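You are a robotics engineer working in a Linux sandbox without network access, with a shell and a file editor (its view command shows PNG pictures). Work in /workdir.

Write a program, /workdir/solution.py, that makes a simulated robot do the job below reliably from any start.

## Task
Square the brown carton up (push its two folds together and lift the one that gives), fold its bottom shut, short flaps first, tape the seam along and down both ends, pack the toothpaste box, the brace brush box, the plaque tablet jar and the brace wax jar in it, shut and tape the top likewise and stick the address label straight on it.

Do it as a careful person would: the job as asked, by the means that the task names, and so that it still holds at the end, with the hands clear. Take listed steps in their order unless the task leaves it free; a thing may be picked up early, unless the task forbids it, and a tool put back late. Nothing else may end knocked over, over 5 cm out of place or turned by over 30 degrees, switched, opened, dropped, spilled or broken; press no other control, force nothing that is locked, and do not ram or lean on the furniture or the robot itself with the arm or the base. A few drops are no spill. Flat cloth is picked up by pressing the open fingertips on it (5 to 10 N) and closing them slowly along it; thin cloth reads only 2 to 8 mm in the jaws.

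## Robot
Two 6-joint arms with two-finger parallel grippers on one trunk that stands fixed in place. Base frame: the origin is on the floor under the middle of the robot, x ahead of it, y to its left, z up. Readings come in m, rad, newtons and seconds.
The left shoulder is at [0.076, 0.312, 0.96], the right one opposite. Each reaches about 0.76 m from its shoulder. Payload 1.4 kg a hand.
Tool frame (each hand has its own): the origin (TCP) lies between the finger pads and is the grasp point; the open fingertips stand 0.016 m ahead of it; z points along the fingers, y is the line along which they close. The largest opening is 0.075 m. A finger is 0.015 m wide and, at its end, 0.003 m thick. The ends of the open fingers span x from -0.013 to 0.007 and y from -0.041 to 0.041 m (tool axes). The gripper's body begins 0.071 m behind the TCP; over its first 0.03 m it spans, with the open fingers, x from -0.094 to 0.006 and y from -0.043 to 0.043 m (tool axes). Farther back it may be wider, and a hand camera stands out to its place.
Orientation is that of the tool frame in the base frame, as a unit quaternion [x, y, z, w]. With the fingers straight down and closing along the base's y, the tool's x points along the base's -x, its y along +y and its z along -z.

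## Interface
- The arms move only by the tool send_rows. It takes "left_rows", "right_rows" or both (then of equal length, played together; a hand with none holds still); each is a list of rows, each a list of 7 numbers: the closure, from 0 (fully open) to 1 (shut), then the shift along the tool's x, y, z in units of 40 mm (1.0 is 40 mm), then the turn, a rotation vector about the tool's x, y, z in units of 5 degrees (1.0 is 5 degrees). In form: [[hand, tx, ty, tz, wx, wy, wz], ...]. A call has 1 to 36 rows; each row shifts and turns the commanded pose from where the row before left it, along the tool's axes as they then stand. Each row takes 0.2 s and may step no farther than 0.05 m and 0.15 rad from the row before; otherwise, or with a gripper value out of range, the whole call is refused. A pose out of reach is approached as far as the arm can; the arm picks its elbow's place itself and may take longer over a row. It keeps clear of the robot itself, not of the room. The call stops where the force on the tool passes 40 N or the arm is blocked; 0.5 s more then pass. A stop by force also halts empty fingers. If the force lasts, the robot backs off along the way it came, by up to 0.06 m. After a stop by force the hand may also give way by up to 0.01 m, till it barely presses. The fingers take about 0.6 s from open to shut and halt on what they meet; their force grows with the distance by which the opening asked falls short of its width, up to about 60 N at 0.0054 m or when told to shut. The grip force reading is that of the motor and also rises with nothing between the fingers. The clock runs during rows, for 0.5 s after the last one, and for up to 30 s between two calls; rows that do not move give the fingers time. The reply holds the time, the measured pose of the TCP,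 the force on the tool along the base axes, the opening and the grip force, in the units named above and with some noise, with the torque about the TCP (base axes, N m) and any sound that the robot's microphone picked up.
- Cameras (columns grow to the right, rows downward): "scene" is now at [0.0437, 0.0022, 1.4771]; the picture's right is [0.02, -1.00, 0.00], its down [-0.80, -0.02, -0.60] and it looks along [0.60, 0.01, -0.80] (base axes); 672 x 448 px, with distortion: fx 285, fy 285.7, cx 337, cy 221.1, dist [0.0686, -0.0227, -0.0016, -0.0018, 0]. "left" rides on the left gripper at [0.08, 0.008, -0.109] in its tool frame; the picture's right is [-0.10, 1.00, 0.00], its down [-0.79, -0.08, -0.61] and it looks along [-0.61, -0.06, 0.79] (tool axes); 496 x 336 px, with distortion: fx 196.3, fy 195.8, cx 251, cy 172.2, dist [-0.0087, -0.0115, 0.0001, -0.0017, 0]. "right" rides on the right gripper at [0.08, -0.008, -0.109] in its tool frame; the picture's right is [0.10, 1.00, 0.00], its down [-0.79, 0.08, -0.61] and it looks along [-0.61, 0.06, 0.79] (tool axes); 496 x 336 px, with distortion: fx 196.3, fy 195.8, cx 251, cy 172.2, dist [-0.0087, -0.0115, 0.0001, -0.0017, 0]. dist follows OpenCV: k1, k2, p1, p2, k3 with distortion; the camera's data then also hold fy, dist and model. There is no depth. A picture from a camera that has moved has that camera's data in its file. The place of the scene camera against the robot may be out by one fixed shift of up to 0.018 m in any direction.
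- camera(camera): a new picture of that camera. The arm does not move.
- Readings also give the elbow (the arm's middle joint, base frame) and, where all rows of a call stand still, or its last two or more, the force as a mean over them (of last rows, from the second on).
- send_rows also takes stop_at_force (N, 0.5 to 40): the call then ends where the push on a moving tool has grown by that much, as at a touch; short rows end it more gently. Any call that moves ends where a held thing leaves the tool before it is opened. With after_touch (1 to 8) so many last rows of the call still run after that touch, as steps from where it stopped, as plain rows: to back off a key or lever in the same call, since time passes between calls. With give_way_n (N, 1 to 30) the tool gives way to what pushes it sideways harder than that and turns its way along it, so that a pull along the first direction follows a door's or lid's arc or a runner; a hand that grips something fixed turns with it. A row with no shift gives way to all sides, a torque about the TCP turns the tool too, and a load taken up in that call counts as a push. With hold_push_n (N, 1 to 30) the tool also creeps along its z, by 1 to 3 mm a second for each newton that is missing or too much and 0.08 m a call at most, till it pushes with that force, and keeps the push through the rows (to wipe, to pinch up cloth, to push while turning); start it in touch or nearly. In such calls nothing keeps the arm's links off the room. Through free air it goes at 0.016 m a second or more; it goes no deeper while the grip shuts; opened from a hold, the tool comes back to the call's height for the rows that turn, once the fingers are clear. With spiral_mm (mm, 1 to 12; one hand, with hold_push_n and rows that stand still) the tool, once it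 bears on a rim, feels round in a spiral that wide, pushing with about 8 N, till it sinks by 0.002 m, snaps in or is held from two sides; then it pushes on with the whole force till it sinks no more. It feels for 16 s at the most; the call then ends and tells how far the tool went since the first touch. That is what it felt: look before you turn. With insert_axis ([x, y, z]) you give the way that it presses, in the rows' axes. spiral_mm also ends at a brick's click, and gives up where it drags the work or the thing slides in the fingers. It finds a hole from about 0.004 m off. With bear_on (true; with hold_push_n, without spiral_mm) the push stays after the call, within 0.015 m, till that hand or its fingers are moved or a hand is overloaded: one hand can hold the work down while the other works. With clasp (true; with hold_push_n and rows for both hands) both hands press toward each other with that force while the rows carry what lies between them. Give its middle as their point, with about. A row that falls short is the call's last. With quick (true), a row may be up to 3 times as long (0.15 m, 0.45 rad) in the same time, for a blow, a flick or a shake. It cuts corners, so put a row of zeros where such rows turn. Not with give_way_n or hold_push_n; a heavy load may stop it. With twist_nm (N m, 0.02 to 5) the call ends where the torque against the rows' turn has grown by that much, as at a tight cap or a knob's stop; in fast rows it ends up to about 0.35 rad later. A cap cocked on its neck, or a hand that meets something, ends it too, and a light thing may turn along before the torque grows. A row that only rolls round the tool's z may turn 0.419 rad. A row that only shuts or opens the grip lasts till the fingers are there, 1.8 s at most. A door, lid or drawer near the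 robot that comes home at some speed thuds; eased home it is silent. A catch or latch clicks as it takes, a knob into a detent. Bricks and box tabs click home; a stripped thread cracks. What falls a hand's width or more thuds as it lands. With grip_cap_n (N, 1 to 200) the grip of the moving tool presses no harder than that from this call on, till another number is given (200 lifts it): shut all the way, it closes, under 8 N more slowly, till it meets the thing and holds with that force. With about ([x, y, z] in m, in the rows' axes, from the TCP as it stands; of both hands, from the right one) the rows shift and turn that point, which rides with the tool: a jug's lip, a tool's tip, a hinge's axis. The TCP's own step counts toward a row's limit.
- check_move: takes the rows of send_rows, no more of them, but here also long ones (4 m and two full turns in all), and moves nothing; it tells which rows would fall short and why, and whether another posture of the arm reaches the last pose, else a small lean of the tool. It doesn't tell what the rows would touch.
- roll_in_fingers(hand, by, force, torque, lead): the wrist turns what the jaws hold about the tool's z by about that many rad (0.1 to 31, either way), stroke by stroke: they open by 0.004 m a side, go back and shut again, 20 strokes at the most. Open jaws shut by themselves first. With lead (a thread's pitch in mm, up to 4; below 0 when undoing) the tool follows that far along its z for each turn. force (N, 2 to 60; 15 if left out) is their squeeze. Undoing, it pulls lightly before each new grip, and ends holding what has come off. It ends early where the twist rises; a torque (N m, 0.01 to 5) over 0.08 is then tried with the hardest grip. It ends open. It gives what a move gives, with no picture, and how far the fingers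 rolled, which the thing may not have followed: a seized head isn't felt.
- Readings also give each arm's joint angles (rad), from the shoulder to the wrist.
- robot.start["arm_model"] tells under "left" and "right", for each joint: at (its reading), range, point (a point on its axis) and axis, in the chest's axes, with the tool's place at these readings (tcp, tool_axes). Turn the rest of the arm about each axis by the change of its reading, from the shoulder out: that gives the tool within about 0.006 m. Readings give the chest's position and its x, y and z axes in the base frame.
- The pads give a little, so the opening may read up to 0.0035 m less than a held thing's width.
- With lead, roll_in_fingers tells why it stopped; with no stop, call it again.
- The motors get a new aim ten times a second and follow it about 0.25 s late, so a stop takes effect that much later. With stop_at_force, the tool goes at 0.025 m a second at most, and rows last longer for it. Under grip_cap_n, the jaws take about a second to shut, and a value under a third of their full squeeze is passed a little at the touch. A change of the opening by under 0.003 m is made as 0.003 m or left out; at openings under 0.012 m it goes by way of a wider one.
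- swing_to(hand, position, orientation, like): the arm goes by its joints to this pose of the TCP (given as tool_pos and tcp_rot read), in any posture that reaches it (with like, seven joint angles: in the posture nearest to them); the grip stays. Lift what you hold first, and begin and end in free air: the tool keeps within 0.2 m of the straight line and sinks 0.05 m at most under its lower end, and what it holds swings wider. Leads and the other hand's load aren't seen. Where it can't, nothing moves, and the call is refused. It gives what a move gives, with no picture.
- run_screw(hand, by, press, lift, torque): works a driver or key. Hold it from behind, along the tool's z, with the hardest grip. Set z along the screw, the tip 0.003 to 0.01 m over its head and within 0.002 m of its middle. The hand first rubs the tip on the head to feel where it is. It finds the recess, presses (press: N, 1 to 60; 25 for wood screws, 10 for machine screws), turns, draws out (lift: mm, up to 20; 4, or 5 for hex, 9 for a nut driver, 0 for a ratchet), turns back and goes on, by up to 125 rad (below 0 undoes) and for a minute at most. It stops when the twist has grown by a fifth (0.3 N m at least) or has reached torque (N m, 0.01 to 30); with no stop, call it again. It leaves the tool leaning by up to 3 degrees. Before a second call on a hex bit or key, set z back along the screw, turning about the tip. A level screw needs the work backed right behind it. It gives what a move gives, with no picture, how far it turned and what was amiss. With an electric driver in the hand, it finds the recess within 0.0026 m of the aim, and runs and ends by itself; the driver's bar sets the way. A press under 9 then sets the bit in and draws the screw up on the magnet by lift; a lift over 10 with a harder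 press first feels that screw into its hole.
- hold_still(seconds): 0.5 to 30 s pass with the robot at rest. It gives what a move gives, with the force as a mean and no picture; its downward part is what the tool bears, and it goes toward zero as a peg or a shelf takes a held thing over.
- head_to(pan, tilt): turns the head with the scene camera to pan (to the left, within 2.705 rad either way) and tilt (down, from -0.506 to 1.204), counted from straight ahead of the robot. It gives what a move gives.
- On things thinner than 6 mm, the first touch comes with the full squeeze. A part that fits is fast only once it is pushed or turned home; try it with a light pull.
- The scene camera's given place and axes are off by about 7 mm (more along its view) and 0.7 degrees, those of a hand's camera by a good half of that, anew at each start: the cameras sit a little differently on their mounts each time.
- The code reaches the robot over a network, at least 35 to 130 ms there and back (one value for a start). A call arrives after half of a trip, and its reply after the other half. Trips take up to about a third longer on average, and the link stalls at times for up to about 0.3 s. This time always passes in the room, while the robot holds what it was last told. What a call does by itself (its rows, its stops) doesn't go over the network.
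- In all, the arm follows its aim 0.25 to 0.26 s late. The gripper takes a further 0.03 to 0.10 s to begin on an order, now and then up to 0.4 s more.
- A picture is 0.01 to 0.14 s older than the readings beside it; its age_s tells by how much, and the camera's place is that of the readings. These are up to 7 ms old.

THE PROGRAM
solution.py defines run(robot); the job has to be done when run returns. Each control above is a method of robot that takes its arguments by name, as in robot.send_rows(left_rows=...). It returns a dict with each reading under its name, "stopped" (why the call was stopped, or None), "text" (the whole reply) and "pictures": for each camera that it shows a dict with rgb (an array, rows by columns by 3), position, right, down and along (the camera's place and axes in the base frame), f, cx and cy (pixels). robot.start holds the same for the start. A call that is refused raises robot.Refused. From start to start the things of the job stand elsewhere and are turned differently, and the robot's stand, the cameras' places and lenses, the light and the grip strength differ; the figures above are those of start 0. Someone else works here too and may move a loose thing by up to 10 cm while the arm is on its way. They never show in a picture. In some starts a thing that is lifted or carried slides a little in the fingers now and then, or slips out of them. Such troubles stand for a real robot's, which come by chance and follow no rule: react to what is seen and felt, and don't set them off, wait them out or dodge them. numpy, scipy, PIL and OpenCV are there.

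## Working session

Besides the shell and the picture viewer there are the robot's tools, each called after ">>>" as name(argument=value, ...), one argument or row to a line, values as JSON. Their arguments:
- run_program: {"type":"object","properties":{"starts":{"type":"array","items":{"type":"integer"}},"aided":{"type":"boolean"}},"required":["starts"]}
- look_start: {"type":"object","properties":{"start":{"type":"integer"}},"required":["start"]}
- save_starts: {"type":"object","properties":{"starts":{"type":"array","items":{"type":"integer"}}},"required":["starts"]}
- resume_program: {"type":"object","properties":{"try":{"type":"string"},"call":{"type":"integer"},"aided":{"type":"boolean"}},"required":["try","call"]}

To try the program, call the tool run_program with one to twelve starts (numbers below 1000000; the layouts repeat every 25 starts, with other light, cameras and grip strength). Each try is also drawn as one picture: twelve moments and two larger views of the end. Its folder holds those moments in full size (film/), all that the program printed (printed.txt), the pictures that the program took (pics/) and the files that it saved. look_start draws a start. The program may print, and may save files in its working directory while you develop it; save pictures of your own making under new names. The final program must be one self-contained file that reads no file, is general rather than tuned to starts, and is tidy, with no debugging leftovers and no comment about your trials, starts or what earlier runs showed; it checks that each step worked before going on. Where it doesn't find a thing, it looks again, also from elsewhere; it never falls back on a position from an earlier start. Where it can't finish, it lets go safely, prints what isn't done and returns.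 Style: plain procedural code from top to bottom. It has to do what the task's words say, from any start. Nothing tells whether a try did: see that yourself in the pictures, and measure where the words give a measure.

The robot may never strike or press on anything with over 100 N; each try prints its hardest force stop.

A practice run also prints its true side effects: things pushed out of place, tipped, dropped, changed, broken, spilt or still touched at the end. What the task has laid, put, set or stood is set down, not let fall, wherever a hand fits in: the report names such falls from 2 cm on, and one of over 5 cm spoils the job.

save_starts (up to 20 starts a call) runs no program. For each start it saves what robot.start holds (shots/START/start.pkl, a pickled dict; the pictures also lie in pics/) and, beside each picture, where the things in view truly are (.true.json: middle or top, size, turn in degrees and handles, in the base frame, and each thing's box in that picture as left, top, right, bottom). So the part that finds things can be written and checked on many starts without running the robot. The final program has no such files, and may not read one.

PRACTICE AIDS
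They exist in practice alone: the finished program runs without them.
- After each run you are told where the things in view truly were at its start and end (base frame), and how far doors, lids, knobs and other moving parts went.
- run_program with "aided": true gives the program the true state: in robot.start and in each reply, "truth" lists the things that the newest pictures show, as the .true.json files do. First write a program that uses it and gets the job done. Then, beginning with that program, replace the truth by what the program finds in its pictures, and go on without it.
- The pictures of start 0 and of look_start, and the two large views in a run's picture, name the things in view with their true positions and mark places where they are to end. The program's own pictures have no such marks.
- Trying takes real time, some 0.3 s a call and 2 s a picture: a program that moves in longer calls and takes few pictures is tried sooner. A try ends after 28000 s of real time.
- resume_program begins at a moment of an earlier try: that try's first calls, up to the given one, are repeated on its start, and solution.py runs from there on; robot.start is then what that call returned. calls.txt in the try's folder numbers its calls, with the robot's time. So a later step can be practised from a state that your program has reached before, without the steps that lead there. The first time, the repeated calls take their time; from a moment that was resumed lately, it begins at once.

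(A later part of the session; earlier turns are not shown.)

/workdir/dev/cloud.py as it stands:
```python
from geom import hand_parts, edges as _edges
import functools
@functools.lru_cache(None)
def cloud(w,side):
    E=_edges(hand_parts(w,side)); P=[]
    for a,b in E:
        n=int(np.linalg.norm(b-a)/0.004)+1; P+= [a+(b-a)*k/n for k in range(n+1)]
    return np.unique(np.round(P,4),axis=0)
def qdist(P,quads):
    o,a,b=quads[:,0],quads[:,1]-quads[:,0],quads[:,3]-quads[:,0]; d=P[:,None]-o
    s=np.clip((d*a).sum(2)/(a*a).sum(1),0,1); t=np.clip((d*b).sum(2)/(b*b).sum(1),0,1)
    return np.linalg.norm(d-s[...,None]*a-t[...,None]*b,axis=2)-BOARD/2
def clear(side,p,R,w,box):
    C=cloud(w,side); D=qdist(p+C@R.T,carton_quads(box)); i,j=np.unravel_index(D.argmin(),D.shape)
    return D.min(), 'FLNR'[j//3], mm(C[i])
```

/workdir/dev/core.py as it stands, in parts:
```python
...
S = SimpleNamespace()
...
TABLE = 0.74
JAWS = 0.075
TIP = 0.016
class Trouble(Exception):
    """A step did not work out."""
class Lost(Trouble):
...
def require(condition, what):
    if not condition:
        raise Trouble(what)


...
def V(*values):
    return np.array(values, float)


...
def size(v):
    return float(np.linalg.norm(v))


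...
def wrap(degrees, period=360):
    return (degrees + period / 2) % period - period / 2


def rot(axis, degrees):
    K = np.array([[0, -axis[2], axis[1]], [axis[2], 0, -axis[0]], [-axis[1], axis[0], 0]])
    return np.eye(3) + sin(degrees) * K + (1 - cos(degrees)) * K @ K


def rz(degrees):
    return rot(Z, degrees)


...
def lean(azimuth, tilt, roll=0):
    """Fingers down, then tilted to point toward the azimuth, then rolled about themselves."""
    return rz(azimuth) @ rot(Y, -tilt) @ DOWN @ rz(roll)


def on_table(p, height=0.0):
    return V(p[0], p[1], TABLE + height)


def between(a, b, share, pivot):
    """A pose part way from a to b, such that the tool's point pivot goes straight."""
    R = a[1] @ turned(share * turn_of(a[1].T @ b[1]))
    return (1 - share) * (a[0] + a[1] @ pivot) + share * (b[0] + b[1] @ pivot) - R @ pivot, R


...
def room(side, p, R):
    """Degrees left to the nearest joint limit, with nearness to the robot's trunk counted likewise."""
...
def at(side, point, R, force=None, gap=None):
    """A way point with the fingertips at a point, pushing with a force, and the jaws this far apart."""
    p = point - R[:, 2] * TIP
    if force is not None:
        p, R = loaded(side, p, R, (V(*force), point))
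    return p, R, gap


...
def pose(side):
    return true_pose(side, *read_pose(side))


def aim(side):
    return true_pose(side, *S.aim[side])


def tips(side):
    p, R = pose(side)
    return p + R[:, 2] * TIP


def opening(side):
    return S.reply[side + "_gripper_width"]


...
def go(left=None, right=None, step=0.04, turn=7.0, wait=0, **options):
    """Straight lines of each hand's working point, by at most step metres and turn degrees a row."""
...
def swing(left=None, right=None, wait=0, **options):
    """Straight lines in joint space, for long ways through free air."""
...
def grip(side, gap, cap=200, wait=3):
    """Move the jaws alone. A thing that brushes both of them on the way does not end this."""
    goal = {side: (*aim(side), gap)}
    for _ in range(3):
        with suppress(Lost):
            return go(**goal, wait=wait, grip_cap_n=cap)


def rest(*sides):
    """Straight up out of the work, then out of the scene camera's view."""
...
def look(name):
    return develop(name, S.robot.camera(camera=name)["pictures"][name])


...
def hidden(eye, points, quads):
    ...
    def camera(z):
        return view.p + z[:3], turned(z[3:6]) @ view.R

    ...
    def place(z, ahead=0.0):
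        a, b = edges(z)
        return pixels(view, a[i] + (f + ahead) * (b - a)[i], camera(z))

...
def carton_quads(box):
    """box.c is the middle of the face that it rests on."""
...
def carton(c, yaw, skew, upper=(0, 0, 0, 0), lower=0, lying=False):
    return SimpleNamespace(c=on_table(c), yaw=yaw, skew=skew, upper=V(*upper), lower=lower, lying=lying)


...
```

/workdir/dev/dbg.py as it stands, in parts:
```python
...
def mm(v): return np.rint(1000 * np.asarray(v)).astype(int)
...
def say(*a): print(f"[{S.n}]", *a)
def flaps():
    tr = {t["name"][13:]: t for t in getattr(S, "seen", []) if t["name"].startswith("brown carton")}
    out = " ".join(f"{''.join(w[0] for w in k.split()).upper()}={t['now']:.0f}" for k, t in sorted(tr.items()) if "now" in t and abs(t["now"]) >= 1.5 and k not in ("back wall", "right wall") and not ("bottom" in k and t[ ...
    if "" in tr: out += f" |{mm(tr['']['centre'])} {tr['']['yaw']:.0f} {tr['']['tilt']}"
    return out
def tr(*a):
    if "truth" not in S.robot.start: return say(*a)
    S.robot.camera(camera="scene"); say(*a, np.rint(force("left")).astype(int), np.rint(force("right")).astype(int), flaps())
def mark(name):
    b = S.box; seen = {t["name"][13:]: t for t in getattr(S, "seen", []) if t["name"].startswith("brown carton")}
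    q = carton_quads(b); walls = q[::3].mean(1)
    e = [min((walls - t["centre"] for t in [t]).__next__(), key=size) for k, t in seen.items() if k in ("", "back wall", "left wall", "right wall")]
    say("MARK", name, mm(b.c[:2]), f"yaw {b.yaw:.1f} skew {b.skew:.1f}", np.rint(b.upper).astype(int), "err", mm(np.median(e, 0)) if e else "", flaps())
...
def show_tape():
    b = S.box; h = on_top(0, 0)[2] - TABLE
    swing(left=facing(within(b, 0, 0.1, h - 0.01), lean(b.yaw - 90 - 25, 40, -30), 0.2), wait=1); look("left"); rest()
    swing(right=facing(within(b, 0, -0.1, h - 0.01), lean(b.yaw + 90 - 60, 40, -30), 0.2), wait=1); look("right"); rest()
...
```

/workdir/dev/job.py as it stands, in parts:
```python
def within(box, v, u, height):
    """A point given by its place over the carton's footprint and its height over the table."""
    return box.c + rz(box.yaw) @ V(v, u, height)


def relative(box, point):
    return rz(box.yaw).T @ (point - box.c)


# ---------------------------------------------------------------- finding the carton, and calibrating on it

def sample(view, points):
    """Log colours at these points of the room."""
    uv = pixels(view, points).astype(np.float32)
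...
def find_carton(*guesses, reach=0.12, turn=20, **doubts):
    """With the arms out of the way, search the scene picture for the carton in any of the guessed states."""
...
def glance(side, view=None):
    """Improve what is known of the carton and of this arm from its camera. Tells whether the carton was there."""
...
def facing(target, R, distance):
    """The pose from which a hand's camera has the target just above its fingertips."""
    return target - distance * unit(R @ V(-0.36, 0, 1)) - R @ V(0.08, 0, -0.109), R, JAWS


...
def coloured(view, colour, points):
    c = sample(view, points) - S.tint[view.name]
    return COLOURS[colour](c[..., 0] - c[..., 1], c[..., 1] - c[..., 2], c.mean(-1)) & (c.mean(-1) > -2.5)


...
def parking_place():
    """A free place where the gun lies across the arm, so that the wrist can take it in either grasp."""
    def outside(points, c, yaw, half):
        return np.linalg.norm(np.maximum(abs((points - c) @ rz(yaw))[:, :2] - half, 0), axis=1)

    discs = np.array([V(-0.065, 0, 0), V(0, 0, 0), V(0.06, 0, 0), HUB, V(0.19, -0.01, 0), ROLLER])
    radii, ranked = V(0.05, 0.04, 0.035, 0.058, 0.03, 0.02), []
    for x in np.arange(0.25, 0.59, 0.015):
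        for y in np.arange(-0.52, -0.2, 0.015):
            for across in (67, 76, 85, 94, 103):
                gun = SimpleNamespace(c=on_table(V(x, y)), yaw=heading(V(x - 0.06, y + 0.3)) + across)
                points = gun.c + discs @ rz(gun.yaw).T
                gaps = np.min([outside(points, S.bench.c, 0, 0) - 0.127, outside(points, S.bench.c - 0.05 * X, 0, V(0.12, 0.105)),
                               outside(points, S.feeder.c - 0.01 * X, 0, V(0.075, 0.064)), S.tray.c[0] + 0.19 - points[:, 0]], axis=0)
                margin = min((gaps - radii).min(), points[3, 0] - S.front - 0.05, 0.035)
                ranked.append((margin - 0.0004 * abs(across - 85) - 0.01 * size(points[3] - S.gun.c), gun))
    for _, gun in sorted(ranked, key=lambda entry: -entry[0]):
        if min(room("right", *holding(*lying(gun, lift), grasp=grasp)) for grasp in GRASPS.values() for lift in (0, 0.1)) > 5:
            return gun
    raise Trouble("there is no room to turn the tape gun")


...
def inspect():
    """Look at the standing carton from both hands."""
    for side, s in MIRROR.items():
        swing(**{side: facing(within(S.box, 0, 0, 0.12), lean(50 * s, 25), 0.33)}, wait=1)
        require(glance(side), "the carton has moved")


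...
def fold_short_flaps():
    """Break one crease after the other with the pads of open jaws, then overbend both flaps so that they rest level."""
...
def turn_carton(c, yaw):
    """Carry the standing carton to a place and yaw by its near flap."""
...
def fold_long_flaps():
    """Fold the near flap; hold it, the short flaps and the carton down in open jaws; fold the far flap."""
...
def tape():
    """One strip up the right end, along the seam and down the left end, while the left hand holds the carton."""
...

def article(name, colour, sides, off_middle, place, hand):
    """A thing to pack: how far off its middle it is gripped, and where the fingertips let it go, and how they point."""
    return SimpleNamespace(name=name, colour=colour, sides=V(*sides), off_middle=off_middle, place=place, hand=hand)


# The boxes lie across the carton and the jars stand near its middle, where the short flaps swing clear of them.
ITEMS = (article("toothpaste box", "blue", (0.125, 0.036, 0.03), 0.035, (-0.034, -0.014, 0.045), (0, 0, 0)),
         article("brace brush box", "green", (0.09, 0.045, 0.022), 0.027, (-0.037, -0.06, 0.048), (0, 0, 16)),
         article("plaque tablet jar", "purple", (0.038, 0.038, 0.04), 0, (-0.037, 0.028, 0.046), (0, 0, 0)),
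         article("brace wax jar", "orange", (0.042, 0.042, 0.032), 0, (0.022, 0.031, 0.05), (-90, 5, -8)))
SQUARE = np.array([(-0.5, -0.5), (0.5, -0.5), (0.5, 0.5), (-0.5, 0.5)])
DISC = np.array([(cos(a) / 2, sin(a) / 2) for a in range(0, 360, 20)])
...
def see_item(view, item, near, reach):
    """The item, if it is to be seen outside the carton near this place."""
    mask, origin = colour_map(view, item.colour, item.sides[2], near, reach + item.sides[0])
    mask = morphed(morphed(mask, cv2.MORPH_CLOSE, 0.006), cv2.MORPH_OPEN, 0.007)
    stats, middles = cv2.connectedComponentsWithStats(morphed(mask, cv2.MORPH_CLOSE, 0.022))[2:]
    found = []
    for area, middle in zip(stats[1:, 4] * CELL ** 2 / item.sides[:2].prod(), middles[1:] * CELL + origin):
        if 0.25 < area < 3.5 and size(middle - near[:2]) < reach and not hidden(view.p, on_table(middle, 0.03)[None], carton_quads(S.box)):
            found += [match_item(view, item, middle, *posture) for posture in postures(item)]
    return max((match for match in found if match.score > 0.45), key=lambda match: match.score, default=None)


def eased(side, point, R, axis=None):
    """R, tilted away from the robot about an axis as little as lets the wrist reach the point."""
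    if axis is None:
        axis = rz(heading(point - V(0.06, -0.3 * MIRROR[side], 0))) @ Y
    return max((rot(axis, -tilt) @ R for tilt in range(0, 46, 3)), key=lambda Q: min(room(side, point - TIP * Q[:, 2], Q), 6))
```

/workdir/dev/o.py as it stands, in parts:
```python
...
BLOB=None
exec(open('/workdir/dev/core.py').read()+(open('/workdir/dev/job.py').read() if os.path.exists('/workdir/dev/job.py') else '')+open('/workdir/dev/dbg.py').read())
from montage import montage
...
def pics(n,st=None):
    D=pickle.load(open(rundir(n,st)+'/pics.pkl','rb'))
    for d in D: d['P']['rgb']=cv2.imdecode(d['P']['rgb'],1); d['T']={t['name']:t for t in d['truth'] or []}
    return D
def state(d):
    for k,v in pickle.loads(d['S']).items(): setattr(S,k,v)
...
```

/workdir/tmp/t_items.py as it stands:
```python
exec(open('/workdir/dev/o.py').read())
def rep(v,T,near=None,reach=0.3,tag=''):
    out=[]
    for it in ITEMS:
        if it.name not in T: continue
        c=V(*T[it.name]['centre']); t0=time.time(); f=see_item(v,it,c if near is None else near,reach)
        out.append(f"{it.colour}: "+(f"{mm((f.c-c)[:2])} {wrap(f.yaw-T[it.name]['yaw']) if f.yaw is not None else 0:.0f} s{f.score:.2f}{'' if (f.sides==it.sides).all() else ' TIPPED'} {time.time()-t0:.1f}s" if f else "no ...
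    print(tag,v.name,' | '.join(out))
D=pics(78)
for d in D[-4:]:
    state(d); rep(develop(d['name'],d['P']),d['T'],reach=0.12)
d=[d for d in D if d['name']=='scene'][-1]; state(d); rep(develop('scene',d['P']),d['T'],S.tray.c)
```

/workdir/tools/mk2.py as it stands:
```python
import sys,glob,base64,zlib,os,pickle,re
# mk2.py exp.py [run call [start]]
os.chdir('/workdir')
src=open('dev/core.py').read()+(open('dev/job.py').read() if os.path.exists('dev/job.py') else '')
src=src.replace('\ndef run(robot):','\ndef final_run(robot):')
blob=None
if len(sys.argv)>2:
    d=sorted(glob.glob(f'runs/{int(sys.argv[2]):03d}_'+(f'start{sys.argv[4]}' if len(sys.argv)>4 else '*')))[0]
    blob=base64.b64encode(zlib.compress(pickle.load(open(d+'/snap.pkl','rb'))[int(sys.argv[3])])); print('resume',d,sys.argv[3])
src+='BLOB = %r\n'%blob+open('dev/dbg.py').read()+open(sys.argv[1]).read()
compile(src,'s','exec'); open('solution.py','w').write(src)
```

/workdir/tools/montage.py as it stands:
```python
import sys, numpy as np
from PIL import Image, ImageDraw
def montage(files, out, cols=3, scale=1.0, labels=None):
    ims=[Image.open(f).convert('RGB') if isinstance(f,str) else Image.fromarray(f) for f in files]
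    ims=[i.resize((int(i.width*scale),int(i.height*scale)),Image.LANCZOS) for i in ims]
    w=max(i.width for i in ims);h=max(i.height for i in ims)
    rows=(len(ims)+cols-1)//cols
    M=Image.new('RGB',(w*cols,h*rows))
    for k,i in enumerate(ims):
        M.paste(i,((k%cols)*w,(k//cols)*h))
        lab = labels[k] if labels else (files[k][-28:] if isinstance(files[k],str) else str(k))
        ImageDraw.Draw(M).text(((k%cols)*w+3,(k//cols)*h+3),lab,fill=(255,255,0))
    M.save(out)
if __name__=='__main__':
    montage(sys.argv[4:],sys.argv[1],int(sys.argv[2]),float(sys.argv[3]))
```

```bash
cd /workdir && python3 - <<'E'
s=open('dev/job.py').read()
s=s.replace('''def relative(box, point):
    return rz(box.yaw).T @ (point - box.c)
''','''def relative(box, point):
    return (point - box.c) @ rz(box.yaw)


def outside(points, box, half=(0.0735, 0.1035)):
    """How far points lie from a rectangle on the table, by default the footprint of the standing carton."""
    return np.linalg.norm(np.maximum(abs(relative(box, points))[..., :2] - half, 0), axis=-1)
''')
s=s.replace('''    def outside(points, c, yaw, half):
        return np.linalg.norm(np.maximum(abs((points - c) @ rz(yaw))[:, :2] - half, 0), axis=1)

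    discs''','''    def beside(c, half):
        return outside(points, SimpleNamespace(c=c, yaw=0), half)

    discs''')
s=s.replace('''np.min([outside(points, S.bench.c, 0, 0) - 0.127, outside(points, S.bench.c - 0.05 * X, 0, V(0.12, 0.105)),
                               outside(points, S.feeder.c - 0.01 * X, 0, V(0.075, 0.064)), S.tray.c[0] + 0.19 - points[:, 0]], axis=0)''','''np.min([beside(S.bench.c, 0) - 0.127, beside(S.bench.c - 0.05 * X, (0.12, 0.105)),
                               beside(S.feeder.c - 0.01 * X, (0.075, 0.064)), S.tray.c[0] + 0.19 - points[:, 0]], axis=0)''')
s=s.replace('''        if 0.25 < area < 3.5 and size(middle - near[:2]) < reach and not hidden(view.p, on_table(middle, 0.03)[None], carton_quads(S.box)):
''','''        point = on_table(middle, 0.03)
        free = outside(point, S.box) > 0.012 and not hidden(view.p, point[None], carton_quads(S.box))[0]
        if free and 0.25 < area < 3.5 and size(middle - near[:2]) < reach:
''')
s=s.replace("0.035, (-0.034, -0.014, 0.045)","0.038, (-0.037, -0.014, 0.045)")
s+='''

BITE, OVER = 0.0105, 0.215


def approach(item, lying):
    """The turn of the hand that takes an item with most room to the carton and in the wrist, and the axis to tilt it about."""
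    def merit(azimuth):
        ends = lying.c + np.array([V(-0.1, 0, 0), V(0.11, 0, 0), V(0, 0.05, 0), V(0, -0.05, 0)]) @ rz(azimuth).T
        wrist = room("left", lying.c + 0.04 * Z, lean(azimuth, 0))
        return min(outside(ends, S.box).min(), 0.02) + 0.002 * min(wrist, 10) - 0.00005 * abs(wrap(azimuth + 90 * bool(item.off_middle)))

    azimuth = max(range(-90, 91, 30) if lying.yaw is None else (lying.yaw, lying.yaw + 180), key=merit)
    return lean(azimuth, 0)


def locate(item, near):
    """Find the item from above with the left hand's camera, starting from the scene picture unless it is known to be near."""
    for _ in range(4):
        if near is None:
            rest()
            near = see_item(look("scene"), item, S.tray.c - 0.1 * Y, 0.45)
            require(near, f"the {item.name} is not to be seen")
        R = eased("left", near.c + 0.1 * Z, approach(item, near))
        swing(left=facing(near.c + near.sides[2] * Z, R, 0.21), wait=1)
        before, near = near, see_item(look("left"), item, near.c, 0.15)
        if near and size(near.c - before.c) < 0.03:
            return near
    raise Trouble(f"the {item.name} is not to be seen from the hand")


def pick(item):
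    """Take the item by its upper edge, a box near one end, and lift it above the flaps."""
    lying = locate(item, None); say("  item", mm(lying.c), lying.yaw, round(lying.score, 2), mm(lying.sides))
    R, width = approach(item, lying), lying.sides[1]
    bite = BITE if item.off_middle or lying.yaw is None else width / 2 + 0.004
    point = lying.c + (item.off_middle + 0.0015) * R[:, 0] + (0.004 + lying.sides[2] - bite) * Z

    def over(lift):
        return at("left", point + lift * Z, eased("left", point + lift * Z, R))

    go(left=(*over(0.05)[:2], min(width + 0.028, JAWS)), step=0.03)
    go(left=[over(0.025), over(0)], step=0.01); tr("at", mm(tips("left") - point))
    grip("left", 0, cap=15, wait=8)
    require(abs(opening("left") - width + 0.002) < 0.006, f"the {item.name} was missed"); tr("held", mm(opening("left")))
    go(left=over(0.02), step=0.008)
    go(left=[over(lift) for lift in np.linspace(0.06, TABLE + OVER - point[2], 4)], step=0.02)
    return lying.sides[2] - bite, width


def overhang(view, item, depth):
    """How far the held box reaches out from the fingertips toward the camera."""
    reach, (p, R) = np.arange(0.06, 0, -0.001), pose("left")
    points = p + np.stack(np.broadcast_arrays(reach[:, None], np.linspace(-0.01, 0.01, 7), TIP + depth), -1) @ R.T
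    return reach[(coloured(view, item.colour, points).mean(1) > 0.3).argmax()]


def pack(item):
    """Carry an item over the flaps, lower it as deep as the hand goes, let it go and see that it lies in the carton."""
    def way(height, shift=0.0):
        point, (azimuth, tilt, roll) = within(S.box, item.place[0] + shift, item.place[1], height), item.hand
        return at("left", point, eased("left", point, lean(S.box.yaw + azimuth, tilt) @ rot(X, roll * min(1, (OVER - height) / 0.06))))

    depth, width = pick(item)
    start, goal = aim("left"), way(OVER)
    halfway = between(start, goal, 0.5, TIP * Z)
    go(left=[(halfway[0] + 0.005 * Z, halfway[1]), goal], step=0.025, turn=5, wait=1)
    view = look("left")
    require(glance("left", view), "the carton has moved")
    shift = overhang(view, item, depth) - (item.sides[0] / 2 - item.off_middle) if item.off_middle else 0; say("  shift", mm(shift))
    heights = np.linspace(OVER, item.place[2], 7)
    shift = np.clip(shift, -0.015, 0.009)
    go(left=[way(height, shift) for height in heights], step=0.01, turn=4); tr("low", mm(relative(S.box, tips("left"))), mm(opening("left")))
    require(opening("left") > width - 0.008, f"the {item.name} has slipped out")
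    grip("left", opening("left") + 0.012)
    go(left=[way(height, shift) for height in heights[::-1]], step=0.02); look("left")
'''
open('dev/job.py','w').write(s)
E
python3 tmp/t_items.py
cat > tmp/t_pack.py <<'E'
exec(open('/workdir/dev/o.py').read()); exec(open('/workdir/dev/cloud.py').read())
D=pics(78); state(D[-5])
for bx,by in ((0.417,0.011),(0.42,-0.05),(0.49,0.09),(0.49,-0.05)):
  S.box=carton(V(bx,by),9,88,lower=90)
  for item in ITEMS:
    def way(height, shift=0.0):
        point, (azimuth, tilt, roll) = within(S.box, item.place[0] + shift, item.place[1], height), item.hand
        return at("left", point, eased("left", point, lean(S.box.yaw + azimuth, tilt) @ rot(X, roll * min(1, (OVER - height) / 0.06))))
    out=[]
    for h in np.linspace(OVER,item.place[2],7):
        p,R,_=way(h); c=clear('left',p,R,item.sides[1]+0.01,S.box); out.append(f"{1000*c[0]:.0f}{c[1]}/{room('left',p,R):.0f}/{np.degrees(np.arccos(-R[2,2])):.0f}")
    print(bx,by,item.colour,*out)
E
python3 tmp/t_pack.py
```

```text
 left blue: [0 7] 1 s1.02 0.5s | green: [-2  7] 1 s1.08 0.4s | purple: [7 6] 0 s0.78 0.0s | orange: [ 3 11] 0 s0.88 0.0s
 left blue: [-8  6] -2 s0.96 0.5s | green: [-7  6] 1 s1.03 0.4s | purple: [-2  8] 0 s0.94 0.0s | orange: [-2 10] 0 s0.83 0.0s
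 left blue: [-12   8] 1 s0.88 0.5s | green: [-11   7] 1 s0.95 0.4s | purple: [-9  7] 0 s0.90 0.0s | orange: [-11  10] 0 s0.81 0.0s
 left blue: [-12  -4] -2 s0.71 0.5s | green: [-10   2] -2 s0.69 0.4s | purple: [-9  4] 0 s0.94 0.0s | orange: [-10   6] 0 s0.80 0.0s
 scene blue: [-3  6] 1 s0.92 0.5s | green: [-3  3] 1 s1.04 0.4s | purple: [-4  2] 0 s0.93 0.0s | orange: [-5  0] 0 s0.71 0.0s
0.417 0.011 blue 48N/8/6 30N/9/3 27N/10/0 27N/17/0 16F/23/0 13F/28/0 7N/33/0
0.417 0.011 green 45N/12/12 23R/13/10 12R/27/15 12R/35/16 8R/40/16 7R/45/16 3N/50/16
0.417 0.011 purple 48N/9/3 31N/11/0 27N/17/0 27N/23/0 17F/29/0 13F/34/0 8N/39/0
0.417 0.011 orange 45F/6/7 24F/13/6 19F/25/9 14F/32/9 7F/37/9 7F/42/9 7F/47/9
0.42 -0.05 blue 46N/9/12 30N/10/9 26N/10/6 26N/10/3 18F/17/3 13F/15/0 7N/20/0
0.42 -0.05 green 42N/18/21 27R/19/19 12R/19/18 12R/20/16 8R/26/16 7R/31/16 3N/34/16
0.42 -0.05 purple 46N/12/9 30N/6/3 27N/7/0 27N/14/0 17F/20/0 13F/26/0 8N/31/0
0.42 -0.05 orange 47F/7/13 25F/15/12 19F/13/9 14F/22/9 7F/28/9 7F/33/9 7F/38/9
0.49 0.09 blue 47N/10/9 30N/11/6 27N/12/3 27N/12/0 16F/19/0 13F/24/0 7N/29/0
0.49 0.09 green 46N/7/12 24R/14/12 12R/19/15 12R/27/16 8R/33/16 7R/38/16 3N/43/16
0.49 0.09 purple 48N/9/6 31N/11/3 27N/12/0 27N/18/0 17F/24/0 13F/30/0 8N/35/0
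0.49 0.09 orange 48F/13/12 24F/6/6 19F/21/9 14F/29/9 7F/34/9 7F/40/9 7F/45/9
0.49 -0.05 blue 43N/19/24 29N/18/21 23N/17/18 19N/14/15 17N/9/12 14N/17/12 3N/8/9
0.49 -0.05 green 41N/14/30 29N/12/27 14R/7/26 13R/7/24 13R/16/24 13R/9/21 -0N/15/21
0.49 -0.05 purple 44N/18/18 29N/19/15 24N/19/12 21L/17/9 15L/13/6 14L/20/6 7N/13/3
0.49 -0.05 orange 50F/13/25 28F/10/21 20F/19/21 19F/18/18 13F/13/15 12F/20/15 5L/12/12
```

```bash
cd /workdir && python3 - <<'E'
s=open('dev/job.py').read()
s=s.replace('''step=0.02); look("left")
''','''step=0.02)


def packed(item):
    """Look down into the carton for the item's colour."""
    middle = within(S.box, 0, 0, 0.04)
    swing(left=facing(middle, eased("left", middle + 0.2 * Z, lean(S.box.yaw, 18)), 0.31), wait=1)
    floor = np.array([within(S.box, v, u, 0.035) for v in np.arange(-0.066, 0.067, 0.003) for u in np.arange(-0.096, 0.097, 0.003)])
    return coloured(look("left"), item.colour, floor).sum() * 0.003 ** 2 > 0.2 * item.sides[:2].prod()
''')
s=s.replace("(-0.037, -0.06, 0.048)","(-0.037, -0.06, 0.051)")
open('dev/job.py','w').write(s)
E
cat > dev/e1.py <<'E'
def main():
    S.round = 1
    for item in ITEMS:
        pack(item); ok = packed(item); S.robot.camera(camera="left"); t = TRUTH[item.name]
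        say("PACKED", item.name, ok, mm(relative(S.box, V(*t["centre"]))), round(t["yaw"] - S.box.yaw), t["tilt"])
    find_carton(S.box, reach=0.04); inspect(); mark("packed")
E
python3 tools/mk2.py dev/e1.py 78 306
```

```text
resume runs/078_start1 306
```

>>> resume_program(
  try="runs/078_start1",
  call=306,
  aided=true,
)

```text
start 1: the program ran to its end; ended at 721 s after 85 calls; force stops 0; side effects: toothpaste box was let fall 2 cm into its place; brace brush box was let fall 3 cm into its place; picture: runs/079_start1/film.png
truly, at the start (base frame, m): brown carton middle [0.454, 0.01, 0.742], turned -90.0 degrees; toothpaste box middle [0.559, 0.249, 0.759], turned -91.0 degrees; brown carton inside top [0.409, 0.01, 0.813], turned -90.0 degrees; brace brush box middle [0.476, 0.251, 0.755], turned -91.0 degrees; plaque tablet jar middle [0.382, 0.292, 0.764], turned -91.0 degrees; brace wax jar middle [0.381, 0.214, 0.76], turned -91.0 degrees; address label middle [0.452, -0.475, 0.815], turned -99.0 degrees; folded teal t-shirt middle [0.444, 0.482, 0.792], turned -90.0 degrees; folded teal t-shirt middle [0.445, 0.483, 0.771], turned -89.0 degrees; label feeder middle [0.483, -0.479, 0.777], turned -99.0 degrees; folded teal t-shirt middle [0.449, 0.476, 0.75], turned -91.0 degrees; red tape gun middle [0.463, -0.299, 0.769], turned 2.0 degrees; brown carton back bottom flap middle [0.368, -0.13, 0.751], turned to 0.0 degrees (shut 90.0, open 0.0); white goods tray middle [0.461, 0.251, 0.745], turned -91.0 degrees; brown carton back wall middle [0.454, -0.13, 0.751], turned to 178.0 degrees (shut 90.0, open 0.0)
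truly, at the end (base frame, m): brown carton middle [0.488, 0.02, 0.792], turned -81.0 degrees; toothpaste box middle [0.416, -0.007, 0.759], turned 12.0 degrees; brace brush box middle [0.415, -0.06, 0.758], turned 12.0 degrees; plaque tablet jar middle [0.381, 0.023, 0.767], turned -81.0 degrees; brace wax jar middle [0.434, 0.065, 0.768], turned 180.0 degrees; address label middle [0.452, -0.475, 0.815], turned -99.0 degrees; brown carton left top flap middle [0.402, 0.105, 0.875], turned to 0.6 degrees (shut 90.0, open 0.0); brown carton back top flap middle [0.349, -0.01, 0.879], turned to 1.3 degrees (shut 90.0, open 0.0); brown carton right top flap middle [0.435, -0.095, 0.875], turned to 0.0 degrees (shut 90.0, open 0.0); brown carton front top flap middle [0.491, 0.02, 0.879], turned to -3.8 degrees (shut 90.0, open 0.0); brown carton left wall middle [0.402, 0.106, 0.792], turned to 87.2 degrees (shut 90.0, open 0.0); brown carton back wall middle [0.348, -0.01, 0.792], turned to 92.8 degrees (shut 90.0, open 0.0); brown carton right wall middle [0.434, -0.095, 0.792], turned to 87.2 degrees (shut 90.0, open 0.0); brown carton left bottom flap middle [0.409, 0.071, 0.746], turned to 89.9 degrees (shut 90.0, open 0.0); brown carton right bottom flap middle [0.427, -0.061, 0.746], turned to 89.9 degrees (shut 90.0, open 0.0); brown carton front bottom flap middle [0.453, 0.014, 0.742], turned to 90.2 degrees (shut 90.0, open 0.0)
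truly, parts that move: brown carton back bottom flap turns from 90 (shut) to 0 (open) degrees: 0 at the start, 0 to 90.3 on the way, 90.3 at the end; brown carton back wall turns from 90 (shut) to 0 (open) degrees: 178 at the start, 92.7 to 178 on the way, 92.8 at the end; brown carton left wall turns from 90 (shut) to 0 (open) degrees: 87.3 at the start, 87.2 to 87.3 on the way, 87.2 at the end; brown carton left bottom flap turns from 90 (shut) to 0 (open) degrees: 92 at the start, 89.9 to 92 on the way, 89.9 at the end; brown carton right bottom flap turns from 90 (shut) to 0 (open) degrees: 90.8 at the start, 89.9 to 90.8 on the way, 89.9 at the end; brown carton front bottom flap turns from 90 (shut) to 0 (open) degrees: 90.3 at the start, 90.2 to 90.3 on the way, 90.2 at the end; brown carton right wall turns from 90 (shut) to 0 (open) degrees: 87.3 at the start, 87.2 to 87.3 on the way, 87.2 at the end; brown carton left top flap turns from 90 (shut) to 0 (open) degrees: 0.7 at the start, 0.6 to 0.7 on the way, 0.6 at the end
[309]   item [558 255 740] 270 1.03 [125  36  30]
[312] at [-2 -2  0] [-1  0  1] [0 0 1] FTF=-4 LW=87 |[488  20 792] -81 90
[314] held 35 [-1  0  0] [0 0 0] FTF=-4 LW=87 |[488  20 792] -81 90
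[318]   sight left 65/0.51/119 [0 0 0] [ 0.1 -0.1  0.1] [0 0]
[318]   shift 0
[320] low [-40 -15  42] 35 [-1  1  1] [0 0 1] LW=87 |[488  20 792] -81 90
[325] PACKED toothpaste box False [ -2 -18  21] -2 5
[329]   item [468 260 740] 270 1.04 [90 45 22]
[332] at [-1  0 -1] [ 0  1 -1] [0 0 0] FTF=-4 LW=87 |[488  20 792] -81 90
[334] held 44 [0 0 0] [0 0 0] FTF=-4 LW=87 |[488  20 792] -81 90
[338]   sight left 60/0.47/109 [0 0 0] [ 0.2  0.2 -0. ] [0 0]
[338]   shift -3
[340] low [-42 -61  52] 44 [ 1  0 -1] [-1  1  0] FTF=-4 LW=87 |[488  20 792] -81 90
[345] PACKED brace brush box False [-12 -69  18] 3 0
[349]   item [372 300 740] None 0.9 [38 38 40]
[352] at [-1 -1 -1] [0 0 0] [ 0 -1 -1] LW=87 |[488  20 792] -81 90
[354] held 37 [0 0 1] [ 1 -1  0] LW=87 |[488  20 792] -81 90
[358]   sight left 61/0.53/118 [1 0 0] [-0.  -0.1  0. ] [0 0]
[358]   shift 0
[360] low [-40  26  45] 37 [-1  1  0] [1 0 0] LW=87 |[488  20 792] -81 90
[365] PACKED plaque tablet jar False [-32  18  27] -91 6
[369]   item [373 219 740] None 0.79 [42 42 32]
[372] at [-1 -2 -1] [1 0 1] [ 0  0 -1] FTF=-4 LW=87 |[488  20 792] -81 90
[374] held 41 [ 0 -1 -1] [0 1 0] FTF=-4 LW=87 |[488  20 792] -81 90
[378]   sight left 51/0.37/90 [1 0 1] [ 0.  -0.1  0. ] [0 0]
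[378]   shift 0
[380] low [19 31 52] 41 [-1  1  2] [0 0 0] FTF=-4 LW=87 |[488  20 792] -81 90
[385] PACKED brace wax jar False [27 51 28] 171 87
[387]   scene ['17/54', '12/50', '17/54', '11/49', '13/50'] 0.65
[389]   sight left 46/0.54/98 [0 0 1] [-0.  -0.   0.1] [0 0]
[391]   sight right 58/0.63/120 [-1  1  1] [-0.1 -0.2 -0. ] [0 0]
[391] MARK packed [417  10] yaw 9.0 skew 86.7 [-6  0  2  0] err [-1  5  0] FTF=-4 LW=87 |[488  20 792] -81 90
```

```bash
cd /workdir; python3 -c "
exec(open('dev/o.py').read())
D=[d for d in pics(79) if d['name']=='left']
print([d['n'] for d in D])
L=[d for d in D if d['n'] in (318,338,378,324,344,384)]
montage([d['P']['rgb'] for d in L],'/workdir/tmp/m.png',3,1,[str(d['n']) for d in L])
"
```

```text
[309, 318, 324, 325, 329, 338, 344, 345, 349, 358, 364, 365, 369, 378, 384, 385, 389]
```

View /workdir/tmp/m.png

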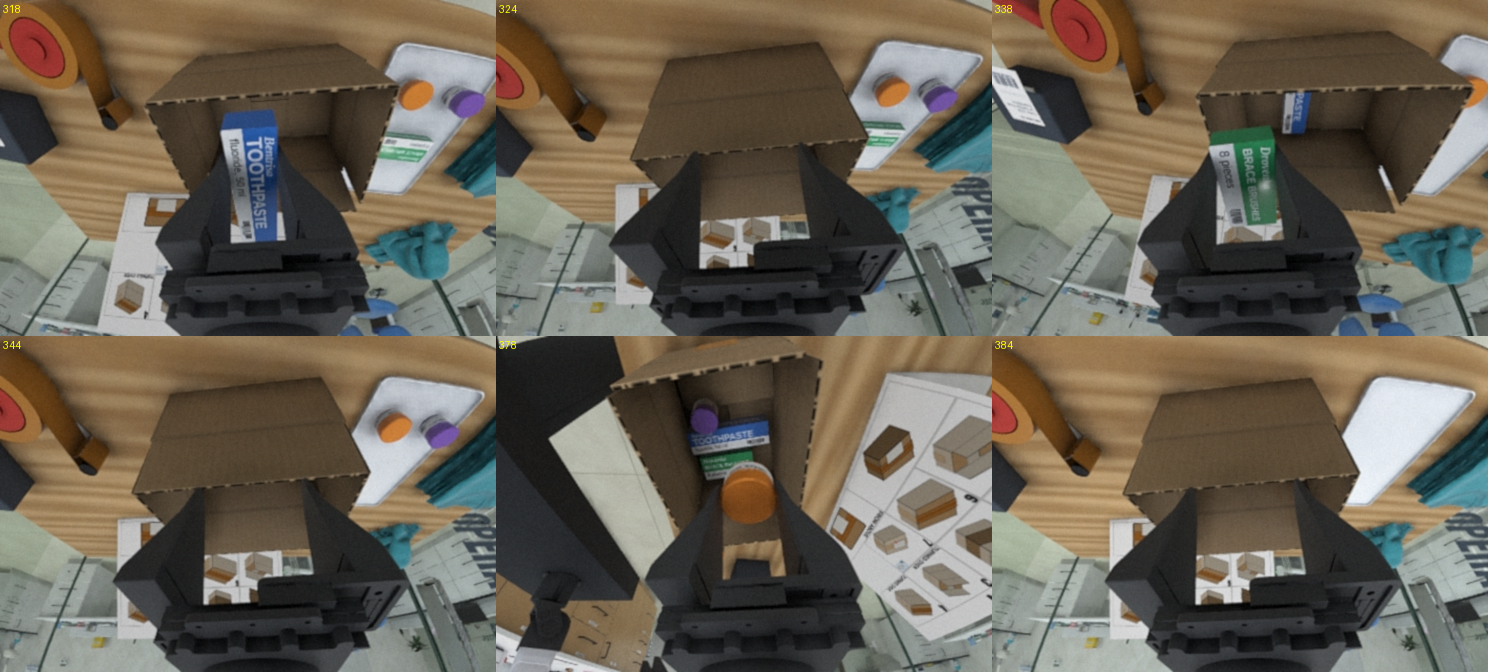

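```bash
cd /workdir && python3 - <<'E'
s=open('dev/job.py').read()
a=s.index('def article('); b=s.index('SQUARE = ')
s=s[:a]+'''def article(name, colour, sides, off_middle, dip, place, hand):
    """A thing to pack: how far off its middle it is gripped and how its free end dips, where the fingertips let go and how they point."""
    return SimpleNamespace(name=name, colour=colour, sides=V(*sides), off_middle=off_middle, dip=dip, place=place, hand=hand)


# The boxes lie across the carton and the jars stand near its middle, where the short flaps swing clear of them.
ITEMS = (article("toothpaste box", "blue", (0.125, 0.036, 0.03), 0.038, 8, (-0.035, -0.016, 0.040), (0, 0)),
         article("brace brush box", "green", (0.09, 0.045, 0.022), 0.032, 22, (-0.037, -0.062, 0.046), (0, 16)),
         article("plaque tablet jar", "purple", (0.038, 0.038, 0.04), 0, 0, (0.014, 0.032, 0.042), (-90, 0)),
         article("brace wax jar", "orange", (0.042, 0.042, 0.032), 0, 0, (-0.038, 0.036, 0.038), (0, 0)))
'''+s[b:]
a=s.index('def approach(')
s=s[:a]+'''def approach(item, lying):
    """The azimuth of the hand that takes an item with most room to the carton and in the wrist."""
    def merit(azimuth):
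        ends = lying.c + np.array([V(-0.12, 0, 0), V(0.1, 0, 0), V(0, 0.05, 0), V(0, -0.05, 0)]) @ rz(azimuth).T
        wrist = room("left", lying.c + 0.04 * Z, lean(azimuth, 0))
        return min(outside(ends, S.box).min(), 0.02) + 0.002 * min(wrist, 10) - 0.00005 * abs(wrap(azimuth + 90 * bool(item.off_middle)))

    return max(range(-90, 91, 30) if lying.yaw is None else (lying.yaw, lying.yaw + 180), key=merit)


def locate(item):
    """Find the item in the scene picture, then from above with the left hand's camera."""
    near = None
    for _ in range(4):
        if near is None:
            rest()
            near = see_item(look("scene"), item, S.tray.c - 0.1 * Y, 0.45)
            require(near, f"the {item.name} is not to be seen")
        swing(left=facing(near.c + near.sides[2] * Z, eased("left", near.c + 0.1 * Z, lean(approach(item, near), 0)), 0.21), wait=1)
        before, near = near, see_item(look("left"), item, near.c, 0.15)
        if near and size(near.c - before.c) < 0.03:
            return near
    raise Trouble(f"the {item.name} is not to be seen from the hand")


def pick(item):
    """Take the item by its upper edge, a box near one end, and lift it above the flaps. Gives how it lay."""
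    lying = locate(item); say("  item", mm(lying.c), lying.yaw, round(lying.score, 2), mm(lying.sides))
    azimuth, (_, width, height) = approach(item, lying), lying.sides
    lying.bite = BITE if item.off_middle or lying.yaw is None else width / 2 + 0.004
    point = lying.c - (item.off_middle + 0.0015) * rz(azimuth)[:, 0] + (0.004 + height - lying.bite) * Z

    def over(lift):
        return at("left", point + lift * Z, eased("left", point + lift * Z, lean(azimuth, item.dip)))

    go(left=(*over(0.05)[:2], min(width + 0.028, JAWS)), step=0.03)
    go(left=[over(0.025), over(0)], step=0.01); tr("at", mm(tips("left") - point))
    grip("left", 0, cap=15, wait=8)
    require(abs(opening("left") - width + 0.002) < 0.006, f"the {item.name} was missed"); tr("held", mm(opening("left")))
    go(left=over(0.02), step=0.008)
    go(left=[over(lift) for lift in np.linspace(0.06, TABLE + OVER - point[2], 4)], step=0.02)
    return lying


def overhang(view, item, lying):
    """How much farther than intended the held box reaches out from the fingertips toward the camera."""
    reach, bottom = np.arange(0.05, 0, -0.001), lying.sides[2] - lying.bite
    points = np.stack(np.broadcast_arrays(reach[:, None], np.linspace(-0.01, 0.01, 7), bottom), -1)
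    seen = coloured(view, item.colour, tips("left") + points @ (pose("left")[1] @ rot(Y, item.dip)).T)
    return reach[(seen.mean(1) > 0.3).argmax()] - (item.sides[0] / 2 - item.off_middle - 0.0015)


def pack(item):
    """Carry an item over the flaps, lower it as deep as the hand goes and let it go."""
    def way(height, shift=0.0):
        point, (azimuth, roll) = within(S.box, item.place[0] + shift, item.place[1], height), item.hand
        return at("left", point, eased("left", point, lean(S.box.yaw + azimuth, 0) @ rot(X, roll * min(1, (OVER - height) / 0.06))))

    lying = pick(item)
    halfway = between(aim("left"), way(OVER), 0.5, TIP * Z)
    go(left=[(halfway[0] + 0.005 * Z, halfway[1]), way(OVER)], step=0.025, turn=5, wait=1)
    view = look("left")
    require(glance("left", view), "the carton has moved")
    shift = np.clip(overhang(view, item, lying), -0.015, 0.008) if item.off_middle else 0; say("  shift", mm(shift))
    heights = np.linspace(OVER, item.place[2], 7)
    go(left=[way(height, shift) for height in heights], step=0.01, turn=4); tr("low", mm(relative(S.box, tips("left"))), mm(opening("left"))); look("left")
    require(opening("left") > lying.sides[1] - 0.008, f"the {item.name} has slipped out")
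    grip("left", opening("left") + 0.012)
    go(left=[way(height, shift) for height in heights[::-1]], step=0.02)


def packed(item):
    """Look down into the carton for the item's colour."""
    point = within(S.box, 0, -0.02, OVER + 0.015)
    swing(left=at("left", point, eased("left", point, lean(S.box.yaw - 90, 0)), gap=JAWS), wait=2)
    floor = np.array([within(S.box, v, u, 0.035) for v in np.arange(-0.066, 0.067, 0.003) for u in np.arange(-0.096, 0.097, 0.003)])
    area = coloured(look("left"), item.colour, floor).sum() * 0.003 ** 2; say("  area", round(area / item.sides[:2].prod(), 2))
    return area > 0.2 * item.sides[:2].prod()
'''
open('dev/job.py','w').write(s)
E
cat > tmp/t_pack.py <<'E'
exec(open('/workdir/dev/o.py').read()); exec(open('/workdir/dev/cloud.py').read())
D=pics(78); state(D[-5])
print('item x axis in world at pick (should be level):',(lean(-90,22)@rot(Y,22))[:,0], (lean(-90,22)@rot(Y,-22))[:,0])
for bx,by in ((0.417,0.011),(0.49,-0.05),(0.46,-0.05)):
  S.box=carton(V(bx,by),9,88,lower=90)
  for item in ITEMS:
    def way(height, shift=0.0):
        point, (azimuth, roll) = within(S.box, item.place[0] + shift, item.place[1], height), item.hand
        return at("left", point, eased("left", point, lean(S.box.yaw + azimuth, 0) @ rot(X, roll * min(1, (OVER - height) / 0.06))))
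    out=[]
    for h in np.linspace(OVER,item.place[2],7):
        p,R,_=way(h); c=clear('left',p,R,item.sides[1]+0.01,S.box); out.append(f"{1000*c[0]:.0f}{c[1]}/{room('left',p,R):.0f}/{np.degrees(np.arccos(-R[2,2])):.0f}")
    print(bx,by,item.colour,*out,c[2])
E
python3 tmp/t_pack.py
```

```text
item x axis in world at pick (should be level): [-0.  1.  0.] [-0.     0.719 -0.695]
0.417 0.011 blue 49N/7/6 32N/9/3 29N/10/0 29N/17/0 13F/23/0 11F/29/0 2N/34/0 [  36    8 -121]
0.417 0.011 green 45N/11/12 22R/13/10 10R/27/15 10R/35/16 6R/40/16 5R/45/16 1N/50/16 [  36    8 -121]
0.417 0.011 purple 51F/7/6 32F/9/3 25F/10/0 14F/17/0 6F/23/0 6F/28/0 2L/33/0 [  75   21 -109]
0.417 0.011 orange 48N/10/3 29N/12/0 26N/19/0 19L/25/0 10L/31/0 10L/36/0 0N/42/0 [  32    8 -121]
0.49 -0.05 blue 44N/16/24 31N/16/21 24N/15/18 20N/12/15 18N/6/12 15N/15/12 -1N/20/12 [  21    7 -121]
0.49 -0.05 green 41N/13/30 29N/11/27 12R/7/26 12R/20/27 11R/15/24 11R/7/21 -0N/13/21 [  28    8 -121]
0.49 -0.05 purple 56F/15/24 35F/16/21 30F/14/18 25F/11/15 19N/20/15 17F/14/12 -0L/19/12 [  48    1 -121]
0.49 -0.05 orange 44N/12/15 28N/13/12 24N/13/9 13L/11/6 4L/20/6 7L/15/3 -1N/20/3 [  28    8 -121]
0.46 -0.05 blue 45N/9/18 31N/10/15 26N/9/12 23N/20/12 20F/16/9 16F/10/6 -1N/16/6 [  28    8 -121]
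0.46 -0.05 green 41N/19/27 28R/18/25 11R/17/23 11R/17/21 9R/12/19 8R/18/19 1N/10/16 [  36    8 -121]
0.46 -0.05 purple 54F/8/18 34F/9/15 29F/8/12 22F/19/12 14F/16/9 11F/9/6 1L/15/6 [  60    2 -121]
0.46 -0.05 orange 45N/12/12 28N/14/9 25N/6/3 16L/15/3 10L/14/0 10L/20/0 0N/26/0 [  32    8 -121]
```

```bash
cd /workdir && sed -i 's/(0.014, 0.032, 0.042)/(0.013, 0.034, 0.042)/' dev/job.py && python3 tools/mk2.py dev/e1.py 78 306
```

```text
resume runs/078_start1 306
```

>>> resume_program(
  try="runs/078_start1",
  call=306,
  aided=true,
)

```text
start 1: the program ran to its end; ended at 728 s after 89 calls; force stops 0; side effects: none; picture: runs/080_start1/film.png
truly, at the start (base frame, m): brown carton middle [0.454, 0.01, 0.742], turned -90.0 degrees; toothpaste box middle [0.559, 0.249, 0.759], turned -91.0 degrees; brown carton inside top [0.409, 0.01, 0.813], turned -90.0 degrees; brace brush box middle [0.476, 0.251, 0.755], turned -91.0 degrees; plaque tablet jar middle [0.382, 0.292, 0.764], turned -91.0 degrees; brace wax jar middle [0.381, 0.214, 0.76], turned -91.0 degrees; address label middle [0.452, -0.475, 0.815], turned -99.0 degrees; folded teal t-shirt middle [0.444, 0.482, 0.792], turned -90.0 degrees; folded teal t-shirt middle [0.445, 0.483, 0.771], turned -89.0 degrees; label feeder middle [0.483, -0.479, 0.777], turned -99.0 degrees; folded teal t-shirt middle [0.449, 0.476, 0.75], turned -91.0 degrees; red tape gun middle [0.463, -0.299, 0.769], turned 2.0 degrees; brown carton back bottom flap middle [0.368, -0.13, 0.751], turned to 0.0 degrees (shut 90.0, open 0.0); white goods tray middle [0.461, 0.251, 0.745], turned -91.0 degrees; brown carton back wall middle [0.454, -0.13, 0.751], turned to 178.0 degrees (shut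 90.0, open 0.0)
truly, at the end (base frame, m): brown carton middle [0.488, 0.02, 0.792], turned -81.0 degrees; toothpaste box middle [0.42, -0.013, 0.761], turned 9.0 degrees; brown carton inside top [0.418, 0.008, 0.748], turned -81.0 degrees; brace brush box middle [0.417, -0.065, 0.758], turned 4.0 degrees; plaque tablet jar middle [0.426, 0.029, 0.766], turned -172.0 degrees; brace wax jar middle [0.38, 0.032, 0.763], turned -82.0 degrees; address label middle [0.452, -0.475, 0.815], turned -99.0 degrees; brown carton left top flap middle [0.401, 0.105, 0.875], turned to 0.6 degrees (shut 90.0, open 0.0); brown carton back top flap middle [0.348, -0.01, 0.879], turned to 0.7 degrees (shut 90.0, open 0.0); brown carton right top flap middle [0.435, -0.095, 0.875], turned to 0.0 degrees (shut 90.0, open 0.0); brown carton front top flap middle [0.491, 0.02, 0.879], turned to -3.8 degrees (shut 90.0, open 0.0); brown carton left wall middle [0.401, 0.106, 0.792], turned to 87.2 degrees (shut 90.0, open 0.0); brown carton back wall middle [0.348, -0.01, 0.792], turned to 92.8 degrees (shut 90.0, open 0.0); brown carton right wall middle [0.435, -0.095, 0.792], turned to 87.2 degrees (shut 90.0, open 0.0); brown carton left bottom flap middle [0.409, 0.071, 0.746], turned to 89.9 degrees (shut 90.0, open 0.0); brown carton right bottom flap middle [0.427, -0.06, 0.746], turned to 89.9 degrees (shut 90.0, open 0.0)
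truly, parts that move: brown carton back bottom flap turns from 90 (shut) to 0 (open) degrees: 0 at the start, 0 to 90.3 on the way, 90.3 at the end; brown carton back wall turns from 90 (shut) to 0 (open) degrees: 178 at the start, 92.8 to 178 on the way, 92.8 at the end; brown carton left top flap turns from 90 (shut) to 0 (open) degrees: 0.6 at the start, 0.6 to 0.6 on the way, 0.6 at the end; brown carton left wall turns from 90 (shut) to 0 (open) degrees: 87.2 at the start, 87.2 to 87.2 on the way, 87.2 at the end; brown carton right top flap turns from 90 (shut) to 0 (open) degrees: 0 at the start, 0 to 0 on the way, 0 at the end; brown carton front top flap turns from 90 (shut) to 0 (open) degrees: -3.8 at the start, -3.8 to -3.8 on the way, -3.8 at the end; brown carton left bottom flap turns from 90 (shut) to 0 (open) degrees: 90 at the start, 89.9 to 90 on the way, 89.9 at the end; brown carton front bottom flap turns from 90 (shut) to 0 (open) degrees: 90.2 at the start, 90.2 to 90.2 on the way, 90.2 at the end
[309]   item [558 255 740] 270 1.03 [125  36  30]
[312] at [-2 -2  0] [0 0 1] [0 0 1] FTF=-4 LW=87 |[488  20 792] -81 90
[314] held 35 [-1  0  0] [0 0 0] FTF=-4 LW=87 |[488  20 792] -81 90
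[318]   sight left 61/0.49/117 [1 0 0] [ 0.2 -0.   0.1] [0 0]
[318]   shift 3
[320] low [-35 -18  39] 35 [ 2 -1  3] [0 0 1] LW=87 |[488  20 792] -81 90
[325]   area 0.62
[326] PACKED toothpaste box True [  0 -24  21] 0 7
[330]   item [468 259 740] 270 1.04 [90 45 22]
[333] at [-1 -1 -3] [1 0 0] [ 0 -1  0] FTF=-4 LW=87 |[488  20 792] -81 90
[335] held 44 [0 0 0] [ 0  0 -1] FTF=-4 LW=87 |[488  20 792] -81 90
[339]   sight left 57/0.43/113 [0 1 0] [ 0.1  0.3 -0.1] [0 0]
[339]   shift -3
[341] low [-40 -65  48] 44 [0 0 2] [0 0 0] FTF=-4 LW=87 |[488  20 792] -81 90
[346]   area 0.69
[347] PACKED brace brush box True [-11 -74  18] -5 0
[351]   item [372 300 740] None 0.9 [38 38 40]
[354] at [ 0 -2 -2] [-1  0  1] [-1  0 -1] LW=87 |[488  20 792] -81 90
[356] held 37 [0 0 1] [0 0 0] LW=87 |[488  20 792] -81 90
[360]   sight left 54/0.40/89 [ 1 -1  0] [-0.1 -0.1 -0.1] [0 0]
[360]   shift 0
[362] low [11 31 41] 37 [-1  0  0] [0 0 0] FTF=-4 LW=87 |[488  20 792] -81 90
[367]   area 0.85
[368] PACKED plaque tablet jar True [13 17 26] -181 9
[372]   item [373 218 740] None 0.79 [42 42 32]
[375] at [-1 -3 -1] [ 1 -1 -1] [-1  0 -1] FTF=-4 LW=87 |[488  20 792] -81 90
[377] held 41 [0 0 0] [-1  0  1] FTF=-4 LW=87 |[488  20 792] -81 90
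[381]   sight left 59/0.46/105 [ 1 -1  0] [ 0.  -0.1 -0. ] [0 0]
[381]   shift 0
[383] low [-40  34  38] 41 [-1  1  2] [0 0 0] LW=87 |[488  20 792] -81 90
[388]   area 0.89
[389] PACKED brace wax jar True [-32  27  23] -91 0
[391]   scene ['14/54', '13/53', '-23/18', '4/44', '6/46'] 0.69
[393]   sight left 47/0.49/95 [-1  0  1] [-0.1 -0.1  0. ] [0 0]
[395]   sight right 55/0.65/119 [0 1 1] [-0.1 -0.1 -0. ] [0 0]
[395] MARK packed [416  10] yaw 9.0 skew 86.6 [-6  0  2  0] err [-2  5  0] FTF=-4 LW=87 |[488  20 792] -81 90
```

```bash
cd /workdir && sed -i 's/(0.013, 0.034, 0.042)/(0.013, 0.033, 0.042)/' dev/job.py && cat > dev/e1.py <<'E'
def main():
    S.round = 1
    fold_short_flaps(); mark("short")
    turn_carton(S.bench.c, S.bench.yaw); mark("turned")
    fold_long_flaps(); mark("long")
    tape(); mark("taped"); show_tape()
E
python3 tools/mk2.py dev/e1.py 80 395
```

```text
resume runs/080_start1 395
```

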